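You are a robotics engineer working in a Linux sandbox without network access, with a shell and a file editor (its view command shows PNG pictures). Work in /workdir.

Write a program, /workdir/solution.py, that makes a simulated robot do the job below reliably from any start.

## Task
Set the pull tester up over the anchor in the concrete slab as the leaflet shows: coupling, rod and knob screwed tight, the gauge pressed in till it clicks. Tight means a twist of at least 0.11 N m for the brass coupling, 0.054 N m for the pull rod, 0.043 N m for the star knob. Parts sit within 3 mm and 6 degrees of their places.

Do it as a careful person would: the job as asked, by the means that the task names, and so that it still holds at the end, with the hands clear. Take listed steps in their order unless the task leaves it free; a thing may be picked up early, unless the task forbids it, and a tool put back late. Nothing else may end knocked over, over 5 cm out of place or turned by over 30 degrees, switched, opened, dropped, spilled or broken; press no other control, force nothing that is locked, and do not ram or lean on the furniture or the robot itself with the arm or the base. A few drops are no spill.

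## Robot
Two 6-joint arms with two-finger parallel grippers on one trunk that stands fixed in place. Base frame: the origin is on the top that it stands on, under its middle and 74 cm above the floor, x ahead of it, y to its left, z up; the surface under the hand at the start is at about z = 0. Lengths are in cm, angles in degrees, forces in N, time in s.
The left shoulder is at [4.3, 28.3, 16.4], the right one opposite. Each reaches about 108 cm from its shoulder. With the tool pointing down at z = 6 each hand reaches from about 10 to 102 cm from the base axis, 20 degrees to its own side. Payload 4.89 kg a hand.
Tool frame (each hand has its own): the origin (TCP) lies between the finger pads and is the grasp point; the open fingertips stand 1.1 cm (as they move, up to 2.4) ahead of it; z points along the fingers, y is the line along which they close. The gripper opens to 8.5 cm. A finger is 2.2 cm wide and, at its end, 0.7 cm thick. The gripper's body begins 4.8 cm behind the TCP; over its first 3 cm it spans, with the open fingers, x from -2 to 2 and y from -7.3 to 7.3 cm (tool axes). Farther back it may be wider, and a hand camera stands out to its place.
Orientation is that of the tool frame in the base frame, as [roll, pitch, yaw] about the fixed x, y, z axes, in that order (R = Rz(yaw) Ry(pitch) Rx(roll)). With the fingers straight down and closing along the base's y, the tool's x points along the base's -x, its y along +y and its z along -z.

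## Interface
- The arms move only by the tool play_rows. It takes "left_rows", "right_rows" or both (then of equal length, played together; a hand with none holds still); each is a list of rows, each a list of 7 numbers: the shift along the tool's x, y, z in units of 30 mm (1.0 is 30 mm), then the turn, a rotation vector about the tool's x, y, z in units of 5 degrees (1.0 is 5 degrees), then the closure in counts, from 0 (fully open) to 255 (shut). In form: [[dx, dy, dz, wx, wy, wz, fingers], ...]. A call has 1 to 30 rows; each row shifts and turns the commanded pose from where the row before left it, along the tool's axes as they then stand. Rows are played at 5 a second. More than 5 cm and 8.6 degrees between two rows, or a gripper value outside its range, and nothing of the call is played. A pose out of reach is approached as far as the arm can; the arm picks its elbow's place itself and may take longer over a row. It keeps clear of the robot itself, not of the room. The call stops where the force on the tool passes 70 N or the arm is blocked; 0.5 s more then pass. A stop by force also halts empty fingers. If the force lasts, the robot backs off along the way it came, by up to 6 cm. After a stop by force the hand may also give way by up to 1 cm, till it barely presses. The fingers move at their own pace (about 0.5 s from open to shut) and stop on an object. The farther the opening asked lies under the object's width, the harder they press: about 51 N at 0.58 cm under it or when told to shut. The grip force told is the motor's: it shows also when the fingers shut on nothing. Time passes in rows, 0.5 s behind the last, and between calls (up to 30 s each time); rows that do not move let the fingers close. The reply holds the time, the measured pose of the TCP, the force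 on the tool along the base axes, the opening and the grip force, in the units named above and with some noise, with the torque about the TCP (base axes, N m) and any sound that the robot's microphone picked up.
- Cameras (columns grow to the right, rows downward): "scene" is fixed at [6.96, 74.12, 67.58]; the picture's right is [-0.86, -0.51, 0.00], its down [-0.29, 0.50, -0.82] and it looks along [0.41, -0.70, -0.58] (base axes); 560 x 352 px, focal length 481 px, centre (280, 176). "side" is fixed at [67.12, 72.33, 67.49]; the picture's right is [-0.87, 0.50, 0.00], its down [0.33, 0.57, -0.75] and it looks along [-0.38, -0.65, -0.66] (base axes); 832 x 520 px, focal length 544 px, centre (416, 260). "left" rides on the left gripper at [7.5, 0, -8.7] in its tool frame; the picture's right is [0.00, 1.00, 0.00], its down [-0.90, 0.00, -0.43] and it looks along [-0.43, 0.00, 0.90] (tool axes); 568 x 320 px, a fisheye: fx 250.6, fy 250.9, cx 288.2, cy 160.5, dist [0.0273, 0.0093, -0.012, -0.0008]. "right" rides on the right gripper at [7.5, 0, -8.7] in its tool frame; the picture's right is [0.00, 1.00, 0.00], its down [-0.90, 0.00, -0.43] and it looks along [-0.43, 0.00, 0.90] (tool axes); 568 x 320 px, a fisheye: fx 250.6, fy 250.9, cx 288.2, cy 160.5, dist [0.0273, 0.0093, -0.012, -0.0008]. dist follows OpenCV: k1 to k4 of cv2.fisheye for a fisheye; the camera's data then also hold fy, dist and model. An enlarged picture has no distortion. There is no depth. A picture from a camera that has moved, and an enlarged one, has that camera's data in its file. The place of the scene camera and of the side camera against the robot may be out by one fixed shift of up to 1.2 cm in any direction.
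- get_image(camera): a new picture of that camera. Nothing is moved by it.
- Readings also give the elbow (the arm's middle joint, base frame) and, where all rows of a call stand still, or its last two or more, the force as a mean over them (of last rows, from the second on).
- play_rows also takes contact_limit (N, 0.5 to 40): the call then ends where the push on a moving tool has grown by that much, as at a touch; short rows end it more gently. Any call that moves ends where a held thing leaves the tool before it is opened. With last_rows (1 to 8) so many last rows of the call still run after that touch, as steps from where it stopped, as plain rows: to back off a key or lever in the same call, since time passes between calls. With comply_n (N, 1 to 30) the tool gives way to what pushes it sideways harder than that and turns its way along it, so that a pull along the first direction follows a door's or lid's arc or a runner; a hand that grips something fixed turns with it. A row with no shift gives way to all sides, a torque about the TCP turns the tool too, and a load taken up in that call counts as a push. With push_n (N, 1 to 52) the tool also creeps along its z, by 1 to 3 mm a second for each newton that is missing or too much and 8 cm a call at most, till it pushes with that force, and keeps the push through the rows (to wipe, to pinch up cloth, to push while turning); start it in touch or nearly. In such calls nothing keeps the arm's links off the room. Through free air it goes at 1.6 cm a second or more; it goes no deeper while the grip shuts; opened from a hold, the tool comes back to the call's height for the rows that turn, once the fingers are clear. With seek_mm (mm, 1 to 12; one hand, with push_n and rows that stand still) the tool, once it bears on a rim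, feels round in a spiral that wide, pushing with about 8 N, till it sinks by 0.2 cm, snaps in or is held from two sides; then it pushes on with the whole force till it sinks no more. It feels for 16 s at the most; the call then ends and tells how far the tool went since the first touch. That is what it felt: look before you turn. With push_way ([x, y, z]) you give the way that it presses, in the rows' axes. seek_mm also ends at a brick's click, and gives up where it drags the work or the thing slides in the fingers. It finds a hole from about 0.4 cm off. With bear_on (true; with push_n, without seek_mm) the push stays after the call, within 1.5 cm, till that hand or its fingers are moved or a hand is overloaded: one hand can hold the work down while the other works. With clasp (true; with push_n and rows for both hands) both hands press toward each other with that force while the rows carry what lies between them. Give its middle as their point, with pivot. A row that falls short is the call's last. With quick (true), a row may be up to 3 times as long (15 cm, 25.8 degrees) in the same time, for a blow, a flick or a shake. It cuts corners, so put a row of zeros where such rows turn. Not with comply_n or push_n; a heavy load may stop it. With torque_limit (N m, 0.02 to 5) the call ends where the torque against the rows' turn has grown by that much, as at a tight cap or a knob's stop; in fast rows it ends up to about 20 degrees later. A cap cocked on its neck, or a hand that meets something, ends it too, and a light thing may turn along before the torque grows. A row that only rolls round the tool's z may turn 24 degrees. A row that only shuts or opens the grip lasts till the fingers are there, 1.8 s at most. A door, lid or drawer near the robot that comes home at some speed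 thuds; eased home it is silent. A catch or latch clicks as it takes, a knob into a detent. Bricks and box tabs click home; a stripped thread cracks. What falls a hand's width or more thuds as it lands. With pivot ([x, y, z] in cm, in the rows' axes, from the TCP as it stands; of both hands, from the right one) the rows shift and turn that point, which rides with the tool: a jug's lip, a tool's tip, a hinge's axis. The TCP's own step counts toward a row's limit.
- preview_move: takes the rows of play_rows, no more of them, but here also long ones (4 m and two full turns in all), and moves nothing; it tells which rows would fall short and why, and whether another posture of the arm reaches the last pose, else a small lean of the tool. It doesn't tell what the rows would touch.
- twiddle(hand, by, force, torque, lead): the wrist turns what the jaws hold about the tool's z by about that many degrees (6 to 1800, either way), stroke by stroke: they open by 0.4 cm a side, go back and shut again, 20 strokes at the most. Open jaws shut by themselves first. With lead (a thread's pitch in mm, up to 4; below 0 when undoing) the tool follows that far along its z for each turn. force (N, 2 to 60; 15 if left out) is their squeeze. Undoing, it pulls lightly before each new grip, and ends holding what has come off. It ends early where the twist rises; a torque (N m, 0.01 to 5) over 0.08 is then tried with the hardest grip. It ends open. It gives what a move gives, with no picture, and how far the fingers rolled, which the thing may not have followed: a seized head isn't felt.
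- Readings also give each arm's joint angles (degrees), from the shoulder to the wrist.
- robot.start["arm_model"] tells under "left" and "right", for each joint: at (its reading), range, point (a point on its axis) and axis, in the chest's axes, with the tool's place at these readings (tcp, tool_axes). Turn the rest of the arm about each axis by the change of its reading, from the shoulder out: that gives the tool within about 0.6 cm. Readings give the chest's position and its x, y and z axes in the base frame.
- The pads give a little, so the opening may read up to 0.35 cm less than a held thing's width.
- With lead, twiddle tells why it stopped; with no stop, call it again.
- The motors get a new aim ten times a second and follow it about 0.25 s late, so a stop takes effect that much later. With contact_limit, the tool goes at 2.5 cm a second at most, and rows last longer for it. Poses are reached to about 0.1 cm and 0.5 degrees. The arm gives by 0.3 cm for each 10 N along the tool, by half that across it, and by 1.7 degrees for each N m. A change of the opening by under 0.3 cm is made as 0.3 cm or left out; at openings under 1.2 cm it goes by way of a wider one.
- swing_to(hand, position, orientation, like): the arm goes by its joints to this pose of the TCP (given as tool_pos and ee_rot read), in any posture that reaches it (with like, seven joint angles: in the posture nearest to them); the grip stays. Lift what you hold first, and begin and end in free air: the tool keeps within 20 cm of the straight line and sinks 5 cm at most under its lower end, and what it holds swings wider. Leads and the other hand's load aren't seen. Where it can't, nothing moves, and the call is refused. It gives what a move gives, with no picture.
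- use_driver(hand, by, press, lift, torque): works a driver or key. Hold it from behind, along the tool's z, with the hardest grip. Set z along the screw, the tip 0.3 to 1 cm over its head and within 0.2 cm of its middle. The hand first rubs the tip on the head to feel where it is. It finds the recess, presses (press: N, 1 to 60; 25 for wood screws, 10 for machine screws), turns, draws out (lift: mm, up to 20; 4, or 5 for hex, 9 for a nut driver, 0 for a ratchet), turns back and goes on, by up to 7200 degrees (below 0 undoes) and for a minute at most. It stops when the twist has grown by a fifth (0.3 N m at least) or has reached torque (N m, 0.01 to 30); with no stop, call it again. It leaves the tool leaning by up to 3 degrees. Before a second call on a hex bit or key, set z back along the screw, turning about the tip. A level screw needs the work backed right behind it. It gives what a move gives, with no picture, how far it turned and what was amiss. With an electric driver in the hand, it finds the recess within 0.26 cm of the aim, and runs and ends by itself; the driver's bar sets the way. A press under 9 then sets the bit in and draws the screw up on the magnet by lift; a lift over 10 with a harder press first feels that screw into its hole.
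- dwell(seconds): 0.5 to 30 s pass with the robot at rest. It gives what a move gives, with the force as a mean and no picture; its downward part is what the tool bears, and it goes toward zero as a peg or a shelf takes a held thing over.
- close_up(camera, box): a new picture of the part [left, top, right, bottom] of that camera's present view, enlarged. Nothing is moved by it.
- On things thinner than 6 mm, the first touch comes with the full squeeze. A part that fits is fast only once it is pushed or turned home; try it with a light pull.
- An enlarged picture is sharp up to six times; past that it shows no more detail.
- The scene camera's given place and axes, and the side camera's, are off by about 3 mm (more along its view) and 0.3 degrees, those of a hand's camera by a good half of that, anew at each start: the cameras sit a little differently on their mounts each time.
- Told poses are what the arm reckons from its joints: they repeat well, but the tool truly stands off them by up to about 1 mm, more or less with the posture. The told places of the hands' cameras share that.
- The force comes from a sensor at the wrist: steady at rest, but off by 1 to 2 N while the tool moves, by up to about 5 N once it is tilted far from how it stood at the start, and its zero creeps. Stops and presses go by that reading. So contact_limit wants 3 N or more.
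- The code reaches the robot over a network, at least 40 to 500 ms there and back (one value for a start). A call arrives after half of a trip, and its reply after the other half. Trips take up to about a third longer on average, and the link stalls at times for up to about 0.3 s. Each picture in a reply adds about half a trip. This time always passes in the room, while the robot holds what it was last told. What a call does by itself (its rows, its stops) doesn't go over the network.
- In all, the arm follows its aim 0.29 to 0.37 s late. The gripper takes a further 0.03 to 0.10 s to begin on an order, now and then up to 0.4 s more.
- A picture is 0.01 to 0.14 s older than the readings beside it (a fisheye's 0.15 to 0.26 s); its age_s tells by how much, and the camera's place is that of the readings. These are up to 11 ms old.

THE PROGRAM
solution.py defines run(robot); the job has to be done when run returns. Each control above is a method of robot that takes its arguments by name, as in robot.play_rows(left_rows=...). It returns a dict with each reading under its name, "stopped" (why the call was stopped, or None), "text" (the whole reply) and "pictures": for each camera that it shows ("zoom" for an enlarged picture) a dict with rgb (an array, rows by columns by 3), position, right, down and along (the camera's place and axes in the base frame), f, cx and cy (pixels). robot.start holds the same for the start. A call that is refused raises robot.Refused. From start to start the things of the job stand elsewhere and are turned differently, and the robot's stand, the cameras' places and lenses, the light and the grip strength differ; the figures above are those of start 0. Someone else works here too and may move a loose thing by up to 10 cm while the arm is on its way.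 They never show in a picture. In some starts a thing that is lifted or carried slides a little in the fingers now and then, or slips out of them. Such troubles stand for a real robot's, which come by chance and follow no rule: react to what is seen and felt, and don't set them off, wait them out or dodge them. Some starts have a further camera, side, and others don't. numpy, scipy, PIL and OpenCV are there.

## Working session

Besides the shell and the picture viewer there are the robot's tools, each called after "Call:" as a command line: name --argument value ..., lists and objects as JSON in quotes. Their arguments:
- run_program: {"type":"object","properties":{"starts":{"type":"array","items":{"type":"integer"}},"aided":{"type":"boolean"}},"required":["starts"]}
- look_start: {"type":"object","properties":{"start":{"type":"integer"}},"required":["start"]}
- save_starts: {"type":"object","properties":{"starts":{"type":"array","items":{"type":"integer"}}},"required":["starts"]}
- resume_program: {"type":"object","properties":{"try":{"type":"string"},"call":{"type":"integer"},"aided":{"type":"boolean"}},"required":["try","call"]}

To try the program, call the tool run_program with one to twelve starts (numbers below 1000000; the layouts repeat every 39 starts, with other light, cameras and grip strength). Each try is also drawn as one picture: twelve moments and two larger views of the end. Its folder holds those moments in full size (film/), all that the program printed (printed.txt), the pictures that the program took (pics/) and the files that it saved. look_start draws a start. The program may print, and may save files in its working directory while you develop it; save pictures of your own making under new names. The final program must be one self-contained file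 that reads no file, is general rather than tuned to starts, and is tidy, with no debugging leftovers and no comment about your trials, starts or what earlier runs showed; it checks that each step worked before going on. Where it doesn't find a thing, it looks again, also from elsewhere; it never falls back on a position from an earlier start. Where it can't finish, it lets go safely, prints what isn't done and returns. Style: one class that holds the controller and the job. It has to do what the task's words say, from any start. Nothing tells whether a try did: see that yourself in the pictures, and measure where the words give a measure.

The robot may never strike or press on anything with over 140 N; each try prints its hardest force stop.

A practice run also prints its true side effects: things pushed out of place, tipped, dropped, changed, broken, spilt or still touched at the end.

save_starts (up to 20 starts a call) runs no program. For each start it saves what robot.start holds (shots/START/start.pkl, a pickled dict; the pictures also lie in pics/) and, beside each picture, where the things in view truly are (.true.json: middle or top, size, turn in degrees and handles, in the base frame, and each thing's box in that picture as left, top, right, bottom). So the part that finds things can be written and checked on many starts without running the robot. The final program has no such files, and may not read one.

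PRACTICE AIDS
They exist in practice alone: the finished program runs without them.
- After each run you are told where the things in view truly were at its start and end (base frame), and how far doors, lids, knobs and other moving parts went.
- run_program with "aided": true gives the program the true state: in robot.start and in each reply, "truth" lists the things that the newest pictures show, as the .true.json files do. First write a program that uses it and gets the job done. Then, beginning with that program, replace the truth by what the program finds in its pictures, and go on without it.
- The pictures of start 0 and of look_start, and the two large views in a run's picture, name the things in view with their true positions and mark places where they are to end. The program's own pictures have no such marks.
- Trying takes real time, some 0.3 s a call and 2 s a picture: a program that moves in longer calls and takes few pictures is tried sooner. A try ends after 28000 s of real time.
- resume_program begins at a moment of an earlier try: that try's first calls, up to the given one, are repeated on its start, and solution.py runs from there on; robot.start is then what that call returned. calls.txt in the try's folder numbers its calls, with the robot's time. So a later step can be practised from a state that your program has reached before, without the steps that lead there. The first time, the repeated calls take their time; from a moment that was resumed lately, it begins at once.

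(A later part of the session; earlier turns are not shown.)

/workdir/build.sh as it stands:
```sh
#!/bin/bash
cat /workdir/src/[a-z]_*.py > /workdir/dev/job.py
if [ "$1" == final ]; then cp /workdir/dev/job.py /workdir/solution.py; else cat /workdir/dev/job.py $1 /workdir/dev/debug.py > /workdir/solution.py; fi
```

```bash
cd /workdir && cat src/n_* src/o_*
```

```text
    def views_of(self, thing, count=2, hands=HANDS):
        """Close pictures of the thing from different sides."""
        views = []
        for _ in range(count):
            view = self.behold(middle_of(thing), thing.shape.radius + 3, 21 + 0.5 * thing.shape.radius, 30, hands, views, thing=thing)
            views += [view] if view else []
        return views

    def wide_views(self, points, slant=0, unlike=()):
        views = [self.behold(point, 20, 46, slant, unlike=unlike) for point in points]
        return [view for view in views if view]

    # ------------------------------------------------------------------------------------- finding

    def stations(self):
        """Points of the table over which a camera sees all of it, in the order of a sweep."""
        return [self.corner() + (-back, left, 0) for row, left in enumerate(range(26, 99, 18))
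                for back in (57, 41, 25)[::1 if row % 2 else -1]]

    def spots(self, step, near=None, within=0.0):
        """A grid over the table, or over the part of it within that distance of a point."""
        far, right, _ = self.corner()
        grid = np.stack(np.meshgrid(np.arange(far - 78, far - 1, step), np.arange(right + 2, right + 118, step), [0.0]), -1).reshape(-1, 3)
        return grid if near is None else grid[length(grid[:, :2] - near[:2]) < within]

    def candidates(self, thing, views, spots, count=5, on_parts=False):
        """Poses at which the views may show the thing, the likeliest first, with their scores."""
        others, shape = self.known([thing]), thing.shape
        for view in views:
            study(view, others)
        found = search(shape, views, spots, relief(others, on_parts), self.random, bool(shape.holds), count)
        found.score -= 0.02 * (found.pose[:, 2, 2] < -0.5) + (gaps(self.bodies([thing]), spread(found.pose, shape.hull)) < -0.55)
        return chosen(found, np.argsort(-found.score))

    def survey(self):
        """Finds the slab, the holders, the leaflet and the parts, and how the hands' cameras truly sit."""
        for hand in HANDS:
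            self.glide(hand, shift(0, 0, max(0, 36 - self.tool(hand)[2, 3])) @ self.tool(hand), 4, still=1)
        views = self.wide_views(self.stations())
        for thing in self.things[:4]:
            if not self.find_base(thing, views):
                views += self.wide_views(self.stations(), 18)
                if not self.find_base(thing, views):
                    raise RuntimeError(f'the {name_of(thing)} was not found')
        self.floor = OVER_PARTS
        for hand, first in ((self.active, True), (OTHER[self.active], False)):
            self.calibrate_camera(hand, first)
        for view in views:
            view.pose, view.maps, view.known = shift(self.offset[view.hand]) @ view.pose @ self.mount[view.hand], None, []
        for thing in self.things[1:4]:
            thing.pose = fit(thing.shape, thing.pose, views, self.world([thing]), freedom=FLAT)
        doubtful = []
        for thing in self.things[4:]:
            if thing.kind in BERTHS:
                thing.pose = self.rod_holder.pose @ BERTHS[thing.kind]
                continue
            found = self.candidates(thing, views, self.spots(0.7))
            thing.pose = found.pose[0]
            doubtful += [thing] * bool(found.score[0] < 0.42)
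        for thing in doubtful:
            self.find(thing, views)
        self.floor = 0.0

    def find_base(self, thing, views):
        spots = self.spots(2.0)
        found = self.candidates(thing, views, np.repeat(spots[distance(self.world([thing]), spots + Z) > 5], 6, 0), 4)
        if found.score[0] > 0.35:
            thing.pose = fit(thing.shape, found.pose[0], views, self.world([thing]), (0.8, 0.5, 0.3, 0.2, 0.1), FLAT)
        return found.score[0] > 0.35

    def calibrate_camera(self, hand, first):
        """Sees the slab from all round: that tells how the camera sits, and where the slab is by this arm's reckoning."""
        views, slab = [], self.slab
        for index, angle in enumerate(range(90, -270, -60)):
            view = self.behold(carry(slab.pose, PLATE_TOP * Z), 9, (20, 33)[index % 2], 25, (hand,), views[-2:],
                               heading(angle if hand == 'right' else -angle))
            views += [view] if view else []
        if len(views) < 3:
            raise RuntimeError(f'the {hand} camera can not see the slab')
        moved_by, turned_by, self.mount[hand] = calibrate(slab.shape, slab.pose, views, self.world([slab]))
        accepted = moved_by * (1, 1, 0) * first
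        slab.pose = shift(accepted) @ slab.pose @ turn(Z, turned_by * (1 if first else 0.5))
        self.offset[hand] = accepted - moved_by

    def merit(self, thing, pose, views):
        """How well the views bear out that the thing is at the pose; not at all if another part is there.

        The bearing's top has the washer's outline, but is not black."""
        shape, parts = thing.shape, [placed(other.shape.solids, other.pose) for other in self.known([thing]) if other.shape.holds]
        within = carry(pose, shape.faces.at - 0.15 * shape.faces.normal)
        if np.mean(distance(joined([NOTHING, *parts]), within) < 0) > 0.25:
            return 0.0
        if thing.kind == 'washer' and pose[2, 3] > SOCKET_TOP and lightness(shape, pose, views, self.world([thing])) > 0.9:
            return 0.0
        share, shown = agreement(shape, pose, views, self.world([thing]))
        return share * min(1.0, shown / 0.6)

    def best_fit(self, thing, poses, views):
        """The best of the fits that start from the poses, and its merit; level ones are preferred."""
        shape, world = thing.shape, self.world([thing])

        def rated(pose, bonus=0.0):
            return self.merit(thing, pose, views) - 0.04 * (pose[2, 2] < -0.5) + bonus, pose

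        fits = [rated(fit(shape, pose, views, world), 0.02 * (index == 0)) for index, pose in enumerate(poses)]
        for _, pose in sorted(fits, key=lambda found: -found[0])[:2]:
            if abs(pose[2, 2]) > 0.96:
                level = about(carry(pose, shape.middle), aligned(pose[:3, 2], np.sign(pose[2, 2]) * Z)) @ pose
                fits.append(rated(fit(shape, level, views, world, (0.2, 0.12, 0.08, 0.05), LEVEL), 0.05))
        pose = max(fits, key=lambda found: found[0])[1]
        return pose, self.merit(thing, pose, views)

    def examine(self, thing):
        """Looks closely where the thing is thought to be; if it is about there, sets its pose and says so."""
        shape, views = thing.shape, self.views_of(thing)
        if not views:
            return False
        flip, flip_in_hold = (about(level * Z, turn(X, 180)) for level in (shape.middle[2], np.mean(shape.holds[-1][1:3])))
        resting_near = self.candidates(thing, views, self.spots(0.4, middle_of(thing), 4), 2).pose[:4]
        pose, merit = self.best_fit(thing, [thing.pose, thing.pose @ flip, thing.pose @ flip_in_hold, *resting_near,
                                            *variants(shape, thing.pose, views, self.random)], views)
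        if thing.kind == 'cell' and mouth_votes(shape, pose, views, self.world([thing])) < 0:
            pose, merit = self.best_fit(thing, [pose @ flip], views)
        if merit < SEEN + 0.1 * (thing.kind in PLAIN):
            return False
        thing.pose = pose @ flip if thing.kind in REVERSIBLE and pose[2, 2] < 0 else pose
        return True

    def find(self, thing, views=()):
        """Makes sure of the thing's pose. Where it isn't, looks round that place, and then everywhere, twice."""
        if thing.pose is not None and self.examine(thing):
            return
        last = thing.last if thing.pose is None else middle_of(thing)
        nearby = [last * (1, 1, 0) + 8 * heading(angle) for angle in (0, 120, 240)]
        floor, self.floor, views = self.floor, OVER_PARTS, list(views)
        tried = []
        try:
            for points, slant, within, on_parts in (([], 0, 999, False), (nearby, 9, 22, False), ([], 0, 22, True),
                                                    (self.stations(), 0, 999, False), (self.stations(), 27, 999, True)):
                thing.pose, thing.last = None, last
                views += self.wide_views(points, slant)
                if not views:
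                    continue
                found = self.candidates(thing, views, self.spots(0.7, last, within), on_parts=on_parts)
                for index in leaders(found.score, found.spot, 3.0, 3):
                    if found.score[index] > 0.25 and not any(length(found.spot[index] - spot) < 1 for spot in tried):
                        tried.append(found.spot[index])
                        thing.pose = found.pose[index]
                        if self.examine(thing):
                            return
            thing.pose = None
            raise RuntimeError(f'the {name_of(thing)} was not found')
        finally:
            self.floor = floor

    # ------------------------------------------------------------------------------------ planning

    def misgivings(self, hand, tools):
        """What speaks against these poses of the tool: a lean, a twisted wrist, a reach across, and that the like failed before."""
        across, joints = tools[:, 1, 3] * (1 if hand == 'right' else -1), solve(hand, tools)
        costs = (2 * (1 + tools[:, 2, 2]) + np.abs(joints[:, 5]) / 400 + np.maximum(across - 10, 0) / 15
                 + np.maximum(joints[:, 0] - 80, 0) / 5)
        for failed, pose in self.failures:
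            likeness = np.einsum('nij,ij->n', tools[:, :3, :3], pose[:3, :3]) - 2
            costs += (failed == hand) * (length(tools[:, :3, 3] - pose[:3, 3]) < 4) * (0.7 + 3 * likeness.clip(0))
        return np.nan_to_num(costs, nan=np.inf)

    def way_out(self, hand, pose, way, width, without, carried=None):
        """How far the tool has to go this way from the pose to be in the open, and what speaks against that path."""
        tools = receding(pose, way, STEPS_OUT)
        joints = solve(hand, tools)
        count = np.argmax(np.append(np.isnan(joints).any(1) | (np.abs(joints - joints[0]).max(1) > 90), True))
        if not STEPS_OUT[:count].max(initial=0) >= 5:
            return 0, np.inf
        tools, links = tools[:count], self.link_gaps(hand, joints[:count], width)
        wide = hand_skin(round(10 * OPEN)) if carried is None else carried
        near, free = self.hand_gaps(tools, hand_skin(round(10 * width)), without), self.hand_gaps(tools, wide, without)
        merits = np.minimum(np.minimum(near, free), ROOMY) + 0.1 * np.minimum(spread(tools, wide)[..., 2].min(1), OVER_TABLE)
        end = np.argmax(merits * (STEPS_OUT[:count] >= 5) * (np.minimum.accumulate(links) > 0))
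        if (min(near[end], free[end]) < 0.7 or near[0] < 0.03 or STEPS_OUT[end] < 5
                or not any(self.arms_gaps(hand, joints[[0, end]], park).min() > 1.5 for park in PARKS[:8])):
            return 0, np.inf
        return STEPS_OUT[end], tightness(near[1:end + 1].min()) + tightness(links[:end + 1].min() / 3) / 2

    def placing(self, hand, thing, grip, width, place):
        """The best of the place's poses for a thing held like that, and the ways in and out; None if there is none."""
        tools = shift(0, 0, place.above) @ place.poses @ inverse(grip)
        costs = np.where(tools[:, 2, 2] < -0.42, place.costs + self.misgivings(hand, tools), np.inf)
        order, best = np.argsort(costs)[:min(72, np.isfinite(costs).sum())], Record(cost=np.inf)
        if len(order):
            costs[order] += tightness(self.hand_gaps(shift(0, 0, 0.25) @ tools[order], hand_skin(round(10 * (width + SLIGHT))), [thing]))
        for index in sorted(order, key=lambda index: costs[index])[:24]:
            tool, cost = tools[index], costs[index]
            if cost >= best.cost:
                break
            if place.twist:
                turned = solve(hand, [about(place.poses[index, :3, 3], turn(Z, -place.twist * k / 4)) @ tool for k in range(5)])
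                if not np.abs(np.diff(turned, axis=0)).max() < 60 or self.link_gaps(hand, turned).min() < 0:
                    continue
            rise, against = self.way_out(hand, tool, Z, width + SLIGHT, [thing], carry(grip, thing.shape.hull))
            back, also = self.way_out(hand, tool, -tool[:3, 2], width + SLIGHT, [thing])
            if cost + (against + also) / 2 < best.cost:
                best = Record(cost=cost + (against + also) / 2, pose=place.poses[index], rise=rise + place.above)
        return best if best.cost < np.inf else None

    def plan(self, thing, place, most_lean):
        """The best hand and grasp for taking the thing to the place; None if there is none."""
        options, own = grasps(thing.shape), [placed(thing.shape.solids, np.eye(4))]
        options = chosen(options, options.straight if place.twist else options.lean <= most_lean)
        tools = thing.pose @ options.pose
        costs = {hand: options.cost + self.misgivings(hand, tools) + 0.3 * (hand != self.active) for hand in HANDS}
        least = np.minimum(*costs.values())
        queue = [(least[index], 0, index, None) for index in np.nonzero((tools[:, 2, 2] < -0.4) & (least < np.inf))[0]]
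        heapq.heapify(queue)
        placings, effort = {}, 0
        while queue:
            cost, stage, index, facts = heapq.heappop(queue)
            tool, width, grip = tools[index], options.width[index], inverse(options.pose[index])
            effort += (1, 6, 0)[stage]
            if stage < 2 and effort > PATIENCE:
                continue
            if stage == 0:
                snug = gaps(own, carry(options.pose[index], hand_skin(round(10 * width) + 4))[None])[0] > 0.08
                for spare in SPARES * bool(snug):
                    gap = self.hand_gaps(receding(tool, -tool[:3, 2], (0, 0.25)), hand_skin(round(10 * (width + spare))))
                    for hand in HANDS:
                        if gap[0] > 0.03 and gap[1] > 0 and costs[hand][index] < np.inf:
                            heapq.heappush(queue, (costs[hand][index] + tightness(gap[1]), 1, index, (hand, spare)))
                    if gap[1] > 0.45 or gap[0] < -0.4:
                        break
            elif stage == 1:
                hand, spare = facts
                key = hand, options.family[index], index * (thing.shape.period > 60)
                if placings.get(key, True) is None:
                    continue
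                stand, against = self.way_out(hand, tool, -tool[:3, 2], width + spare, ())
                if against == np.inf:
                    continue
                lifts = [(*self.way_out(hand, tool, way, width, [thing], carry(grip, thing.shape.hull)), way)
                         for way in (Z, unit(Z - tool[:3, 2]), -tool[:3, 2])]
                lift, also, way = min(lifts, key=lambda lift: lift[1] + 3 * (1 - lift[2][2]))
                if also < np.inf and key not in placings:
                    placings[key] = self.placing(hand, thing, grip, width, place)
                if also < np.inf and placings[key]:
                    heapq.heappush(queue, (cost + (against + also) / 2 + placings[key].cost, 2, index,
                                           (hand, spare, stand, tuple(lift * way))))
            else:
                hand, spare, stand, lift = facts
                return Record(hand=hand, grasp=options.pose[index], width=width, spare=spare, stand=stand,
                              lift=np.array(lift), cost=cost, lean=options.lean[index], place=place)
        return None

    def awkwardness(self, thing, poses):
        """What speaks against taking the thing anew, from the side of its top, where it lies at each of the poses."""
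        back = unit(poses[:, :3, 2] + 1.25 * Z)
        across, least = unit(np.cross(back, poses[:, :3, 0] + poses[:, :3, 2] * (1, 1, 0))), np.inf
        for hand, side in itertools.product(HANDS, (1, -1)):
            tools = poses.copy()
            tools[:, :3] = np.stack([side * np.cross(back, across), side * across, -back,
                                     spread(poses, thing.shape.middle[None])[:, 0] + 2 * back], -1)
            costs = self.misgivings(hand, tools)
            for stand in (0, 7):
                raised = tools @ shift(0, 0, -stand)
                gap = np.minimum(self.link_gaps(hand, np.nan_to_num(solve(hand, raised))) - 1, self.hand_gaps(raised, hand_corners(60), [thing]))
                costs += 9 * (np.isnan(solve(hand, raised)[:, 0]) | (gap < 0.2))
            least = np.minimum(least, costs)
        return np.minimum(least, 20)

    def free_place(self, thing, tilt):
        """Where to set the thing down with that tilt, in the open, so that it can be taken anew."""
        spots = self.spots(2.5)
        room = np.minimum(distance(joined([self.world([thing]), *FIXTURES]), spots + 2 * Z) - thing.shape.radius,
                          self.room_gaps(spots[:, None] + 30 * Z) - 8)
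        unfit = (spots[:, 0] < 12) | (spots[:, 1] > self.corner()[1] + 105) | (room < 1.5)
        merits = np.minimum(room, 8) - 0.05 * length(spots - self.slab.pose[:3, 3]) - 99 * unfit
        best = leaders(merits, spots, 8, 9)
        axes = (SPINS[::2 if tilt else 1] @ turn(Y, tilt))[:, :3, :3]
        poses = resting(thing.shape, np.tile(axes, (len(best), 1, 1)), np.repeat(spots[best], len(axes), 0), relief([]))
        costs = np.repeat(merits.max() - merits[best], len(axes)) / 3 + self.awkwardness(thing, poses)
        rolls = thing.shape.rolls if 45 < tilt < 135 else SPINS[:None if tilt else 1]
        poses = (poses[:, None] @ rolls).reshape(-1, 4, 4)
        poses = resting(thing.shape, poses[:, :3, :3], spread(poses, thing.shape.middle[None])[:, 0], relief([]))
        return place_of(poses, costs=np.repeat(costs, len(rolls)), above=0.1)

    def berth(self, thing):
        """Where the thing can stand while a new grip is taken."""
        if thing.kind not in BERTHS:
            return self.free_place(thing, 0)
        return place_of(self.rod_holder.pose @ BERTHS[thing.kind] @ SPINS, entry=1.0, above=0.35 * (thing.kind in REVERSIBLE))

    def plan_for(self, thing, seat):
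        """How to take the thing to its seat or, if no one grip serves for that, to where it lies handier."""
        tilt = tilt_of(thing.pose)
        direct = self.plan(thing, seat, 50) if tilt < 115 else None
        if direct and direct.cost < 7:
            return direct
        plan = self.plan(thing, self.berth(thing), 60) if tilt < 125 else None
        if direct and (not plan or direct.cost < plan.cost + 3):
            return direct
        return (plan or self.plan(thing, self.free_place(thing, thing.shape.side), 155)
                or self.plan(thing, self.free_place(thing, tilt), 180))

    def plan_drag(self, thing):
        """A hand and a pose of its shut fingers on top of the thing, and the shift that takes both into the open."""
        points, bodies = carry(thing.pose, thing.shape.hull), self.bodies([thing]) + FIXTURES
        paths = SPINS[:, None] @ receding(np.eye(4), X, (1, 2, 3.5, 5)) @ SPINS[:, None].swapaxes(-1, -2)
        room = np.array([gaps(bodies, spread(path, points), horizon=6.0) for path in paths])
        paths = [paths[index] for index in np.argsort(-room[:, -1]) if room[index].min() > -0.1][:5]
        crest = points[points[:, 2] > points[:, 2].max() - 0.15]
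        spots = self.random.permutation(crest)[:12]
        tools = np.vstack([shift(spot) @ SPINS @ turn(Y, lean) @ shift(0, 0, fingertip(0)) @ DOWN
                           for spot in spots for lean in (0, 12, -12, 25, -25)])
        tight = tightness(self.hand_gaps(shift(0, 0, 0.3) @ tools, hand_skin(0), [thing]))
        options = [(cost, hand, index) for hand in HANDS
                   for index, cost in enumerate(tight + self.misgivings(hand, tools)) if cost < np.inf]
        for _, hand, index in sorted(options)[:200]:
            stand, against = self.way_out(hand, tools[index], -tools[index, :3, 2], 0, [thing])
            for path in paths * bool(against < np.inf):
                joints = solve(hand, path @ tools[index])
                if (not np.isnan(joints).any() and self.link_gaps(hand, joints, 0).min() > 0
                        and self.hand_gaps(shift(0, 0, 0.3) @ path @ tools[index], hand_skin(0), [thing]).min() > 0.15):
                    return Record(hand=hand, tool=tools[index], stand=stand, drag=path[-1])
        return None
```

```bash
cd /workdir && cp -r src src_before_tidy && ./build.sh final && cat > dev/lint.py <<'EOF'
import ast, sys, collections, re
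src=open('/workdir/solution.py').read(); t=ast.parse(src)
loads=collections.Counter()
for n in ast.walk(t):
    if isinstance(n,ast.Name) and isinstance(n.ctx,ast.Load): loads[n.id]+=1
    if isinstance(n,ast.Attribute) and isinstance(n.ctx,ast.Load): loads['.'+n.attr]+=1
for n in t.body:
    if isinstance(n,(ast.FunctionDef,ast.ClassDef)) and not loads[n.name]: print('unused def',n.name)
    if isinstance(n,ast.Assign):
        for m in ast.walk(n):
            if isinstance(m,ast.Name) and isinstance(m.ctx,ast.Store) and not loads[m.id]: print('unused const',m.id)
    if isinstance(n,(ast.Import,ast.ImportFrom)):
        for a in n.names:
            if not loads[(a.asname or a.name)]: print('unused import',a.name)
    if isinstance(n,ast.ClassDef):
        for f in n.body:
            if isinstance(f,ast.FunctionDef) and not loads['.'+f.name]: print('unused method',f.name)
for f in ast.walk(t):
    if isinstance(f,ast.FunctionDef):
        l={m.id for m in ast.walk(f) if isinstance(m,ast.Name) and isinstance(m.ctx,ast.Load)}
        s={m.id for m in ast.walk(f) if isinstance(m,ast.Name) and isinstance(m.ctx,ast.Store)}|{a.arg for a in f.args.args}
        u=s-l-{'_','self'}
        if u: print('unused local',f.name,u)
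for n in ast.walk(t):
    if isinstance(n,ast.Attribute) and isinstance(n.ctx,ast.Store) and not loads['.'+n.attr]: print('attr never read',n.attr)
    if isinstance(n,ast.Call) and getattr(n.func,'id','')=='Record':
        for k in n.keywords:
            if k.arg and not loads['.'+k.arg]: print('field never read',k.arg,n.lineno)
L=src.split('\n')
print(len(L),'lines; long:',sum(len(l)>120 for l in L))
for i,l in enumerate(L):
    if len(l)>120 and '-v' in sys.argv: print(i+1,len(l),l)
    if l.rstrip()!=l: print('trailing',i+1)
    if i>2 and not any(L[i-2:i+1]): print('3 blank',i)
EOF
python dev/lint.py -v; cat dev/ed.py
```

```text
unused method __init__
unused def run
unused local placing {'back'}
2009 lines; long: 57
108 125 SIGHTS = np.array([math.sqrt(1 - z * z) * heading(137.5 * i) + z * Z for i, z in enumerate(np.linspace(0.995, -0.995, 150))])
3 blank 283
310 123     half_round = [(SOCKET_CIRCLE + 1.15 * math.cos(a), 1.15 * math.sin(a)) for a in np.linspace(-np.pi / 2, np.pi / 2, 13)]
312 121              [block((0.8, SOCKET_CIRCLE - 0.53), (-1.15, 1.15), (0, 1.0)), tube(1.15, 0, 1.0, 0.53, (SOCKET_CIRCLE, 0))])
313 125     socket = lathe([(0.92, PLATE_TOP), (1.38, PLATE_TOP), (1.38, SOCKET_TOP), (1.08, SOCKET_TOP), (0.92, SOCKET_TOP - 0.16)],
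340 121             lathe([(0, 0), (0.75, 0), (0.9, 0.15), (0.9, 5.45), (0.5, 5.45), (0.5, 6.1), (0.3, 6.35), (0, 6.35)], STEEL),
347 126             holds=[(4.4, 1.0, 2.1, SPINS), (2.3, 0, 1.0, np.vstack([s @ shift(4.7, 0, 0) @ spins(0, 180) for s in spokes]))]),
361 122             lathe([(0.6, 0), (1.3, 0), (1.3, 1.2), (2.35, 1.4), (2.55, 1.6), (2.55, 2.85), (2.3, 3.1), (0.6, 3.1)], BLACK,
527 127     disc = np.array([PORT * X + radius * heading(angle) for radius in (0.15, 0.35, 0.55, 0.75) for angle in range(0, 360, 30)])
540 124     """How far the views agree that the shape is shifted and turned from the pose, and the error of their camera's mount."""
660 128              (1.9, (half + 0.2, half + 1.5), (tip - 5.0, tip - 3.7)), (1.35, (half + 1.5, half + 3.25), (tip - 5.6, tip - 4.3)),
677 123         grid = np.stack(np.meshgrid(*(np.linspace(-1, 1, math.ceil(2 * h / spacing) + 1) for h in box)), -1).reshape(-1, 3)
717 129         extent = (np.abs(solids.pose[:, :3, :3]) @ np.where(solids.half > 0, solids.half, solids.half[:, :1])[..., None])[..., 0]
751 134 FIXTURES = [pack([tube(7.7, 0, 10.5, 0, ROOT[:2] * (1, side)), tube(6.3, 10, 23.5, 0, ROOT[:2] * (1, side))]) for side in (1, -1)] + [
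782 124             rows.append((np.vstack([seen.at[edge], faces.at[face]]), shape.edges.way[seen.index[edge]], faces.colour[face]))
795 135         slopes.append(np.sqrt(cv2.transform(cv2.filter2D(view.light, -1, kernel / np.sum(kernel * across)) ** 2, np.ones((1, 3)) / 3)))
814 127         solids = in_the_way(solids, eye, ground[len(ground) // 2, len(ground) // 2], length(ground[0, 0] - ground[-1, -1]) / 2)
815 121         view.depth = np.minimum(view.depth, depth * (1 - cover(solids, ground.reshape(-1, 3), eye).reshape(depth.shape)))
834 123                 ends = np.round([pixel + side * along * 0.15 * view.f / away / 2 for side in (1, -1)]).astype(int).tolist()
860 121     shares = np.repeat([0.7 / count, 0.3 / stencil.colour.shape[1]], [count, stencil.colour.shape[1]]).astype(np.float32)
873 123             slant = np.rint(np.arctan2(b - y[:, :count] * c, a - x[:, :count] * c) * (SLANTS / np.pi)).astype(int) % SLANTS
878 126             found[some] += (maps[np.hstack([slant, SLANTS + stencil.colour[index]]), v >> level, u >> level] * shown) @ shares
969 121     steps[:, :3, :3] = Rotation.from_euler('zxy', random.normal(size=(count, 3)) * (180, 3, 3), degrees=True).as_matrix()
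987 134         found.append(Record(pose=poses, **{key: np.full(len(poses), value) for key, value in dict(facts, family=len(found)).items()}))
999 121                     cost = (3 * max(0, 1 - bite / min(span, 2.2)) + 0.8 * (lean != 0) + abs(lean) / 60 + 1.6 * abs(aside)
1001 129                     add(turns @ pose, width=width, lean=max(abs(lean), 55 * off_centre), straight=not (lean or aside), cost=cost)
1131 126         """What the links keep from the things and the room, and the arm from the robot's body, beyond the least they need."""
1134 127         around = np.minimum(gaps(self.bodies(), balls[:, 3:], radii[3:], 6.5) - 3, self.room_gaps(balls[:, 3:], radii[3:]) - 1)
1151 122         least = np.minimum(self.link_gaps(hand, joints), self.hand_gaps(forward(hand, joints)[0], self.hand_points(hand)))
1197 122         shifts = [rise * Z + aside * self.random.normal(size=3) for aside in (0, 3, 5, 7) for rise in (5, 10, 16, 22, 29)]
1198 136         spreads = self.random.uniform(0.2, 1, (90, 1)) * self.random.normal((0, -12, -12, -12, 0, 0), (30, 20, 30, 25, 10, 25), (90, 6))
1240 122         """Parks the other arm where it leaves this one room for the needed joint angles, and hides none of the sights."""
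1244 129             return min(self.arms_gaps(hand, needed, park).min(), 9) - 4 * hidden(link_solids(other, park), sights, eye, -2).any()
1324 134             view = self.behold(middle_of(thing), thing.shape.radius + 3, 21 + 0.5 * thing.shape.radius, 30, hands, views, thing=thing)
1342 139         grid = np.stack(np.meshgrid(np.arange(far - 78, far - 1, step), np.arange(right + 2, right + 118, step), [0.0]), -1).reshape(-1, 3)
1351 129         found.score -= 0.02 * (found.pose[:, 2, 2] < -0.5) + (gaps(self.bodies([thing]), spread(found.pose, shape.hull)) < -0.55)
1368 122             view.pose, view.maps, view.known = shift(self.offset[view.hand]) @ view.pose @ self.mount[view.hand], None, []
1391 122         """Sees the slab from all round: that tells how the camera sits, and where the slab is by this arm's reckoning."""
1408 130         shape, parts = thing.shape, [placed(other.shape.solids, other.pose) for other in self.known([thing]) if other.shape.holds]
1412 123         if thing.kind == 'washer' and pose[2, 3] > SOCKET_TOP and lightness(shape, pose, views, self.world([thing])) > 0.9:
1437 123         flip, flip_in_hold = (about(level * Z, turn(X, 180)) for level in (shape.middle[2], np.mean(shape.holds[-1][1:3])))
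1478 132         """What speaks against these poses of the tool: a lean, a twisted wrist, a reach across, and that the like failed before."""
1497 125         merits = np.minimum(np.minimum(near, free), ROOMY) + 0.1 * np.minimum(spread(tools, wide)[..., 2].min(1), OVER_TABLE)
1510 137             costs[order] += tightness(self.hand_gaps(shift(0, 0, 0.25) @ tools[order], hand_skin(round(10 * (width + SLIGHT))), [thing]))
1516 128                 turned = solve(hand, [about(place.poses[index, :3, 3], turn(Z, -place.twist * k / 4)) @ tool for k in range(5)])
1544 121                     gap = self.hand_gaps(receding(tool, -tool[:3, 2], (0, 0.25)), hand_skin(round(10 * (width + spare))))
1583 145                 gap = np.minimum(self.link_gaps(hand, np.nan_to_num(solve(hand, raised))) - 1, self.hand_gaps(raised, hand_corners(60), [thing]))
1608 126         return place_of(self.rod_holder.pose @ BERTHS[thing.kind] @ SPINS, entry=1.0, above=0.35 * (thing.kind in REVERSIBLE))
1687 131         thing.grip = shift(-centre[1] * Y) @ about(centre, aligned(axis, unit(axis * (Y if abs(axis[1]) > 0.7 else 1 - Y)))) @ grip
1709 124             spin = np.outer(np.hstack([0, 0, 0, expected[:3, 2]]), [1] * bool(shape.period and abs(thing.grip[1, 2]) < 0.7))
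1715 134         slides, swings = ((0,), (0,)) if same_width and merit > SURE else ((0, 0.5, 1.1, 1.8, 2.5, 3.2), (0, 9, -9, 20, -20, 35, -35))
1716 130         starts = [shift(0, 0, -slide) @ about(pinch, turn(tool[:3, 1], swing)) @ expected for slide in slides for swing in swings]
1717 121         slid, better = max((settled(start, (1, 0.06, 1, 0.3, 0.3, 0.3)) for start in starts), key=lambda found: found[1])
1774 122             points = self.hand_points(hand) if thing else np.vstack([self.hand_points(hand), hand_skin(round(10 * OPEN))])
1779 121                 self.glide(hand, path[np.argmax(self.hand_gaps(path, points, horizon=ROOMY + 1))], 1.0, contact_limit=15)
1812 121         """Gives the held part its first half turn without letting go, and tries with a light pull that it has caught."""
1827 124         self.glide(hand, shift((seat.poses[0] - tool)[:2, 3], 0) @ about(tool[:3, 3], aligned(tool[:3, 2], -Z)) @ tool, 0.3)
1846 128         """Brings a hand straight down on the part, its fingers round that width and their tips at that level; returns which."""
def sub(p,a,b):
    p='/workdir/src/'+p; s=open(p).read(); assert s.count(a)==1,(p,s.count(a),a); open(p,'w').write(s.replace(a,b))
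def between(p,a,b,new):
    p='/workdir/src/'+p; s=open(p).read(); i=s.index(a); j=s.index(b,i+1) if b else len(s); open(p,'w').write(s[:i]+new+s[j:])
```

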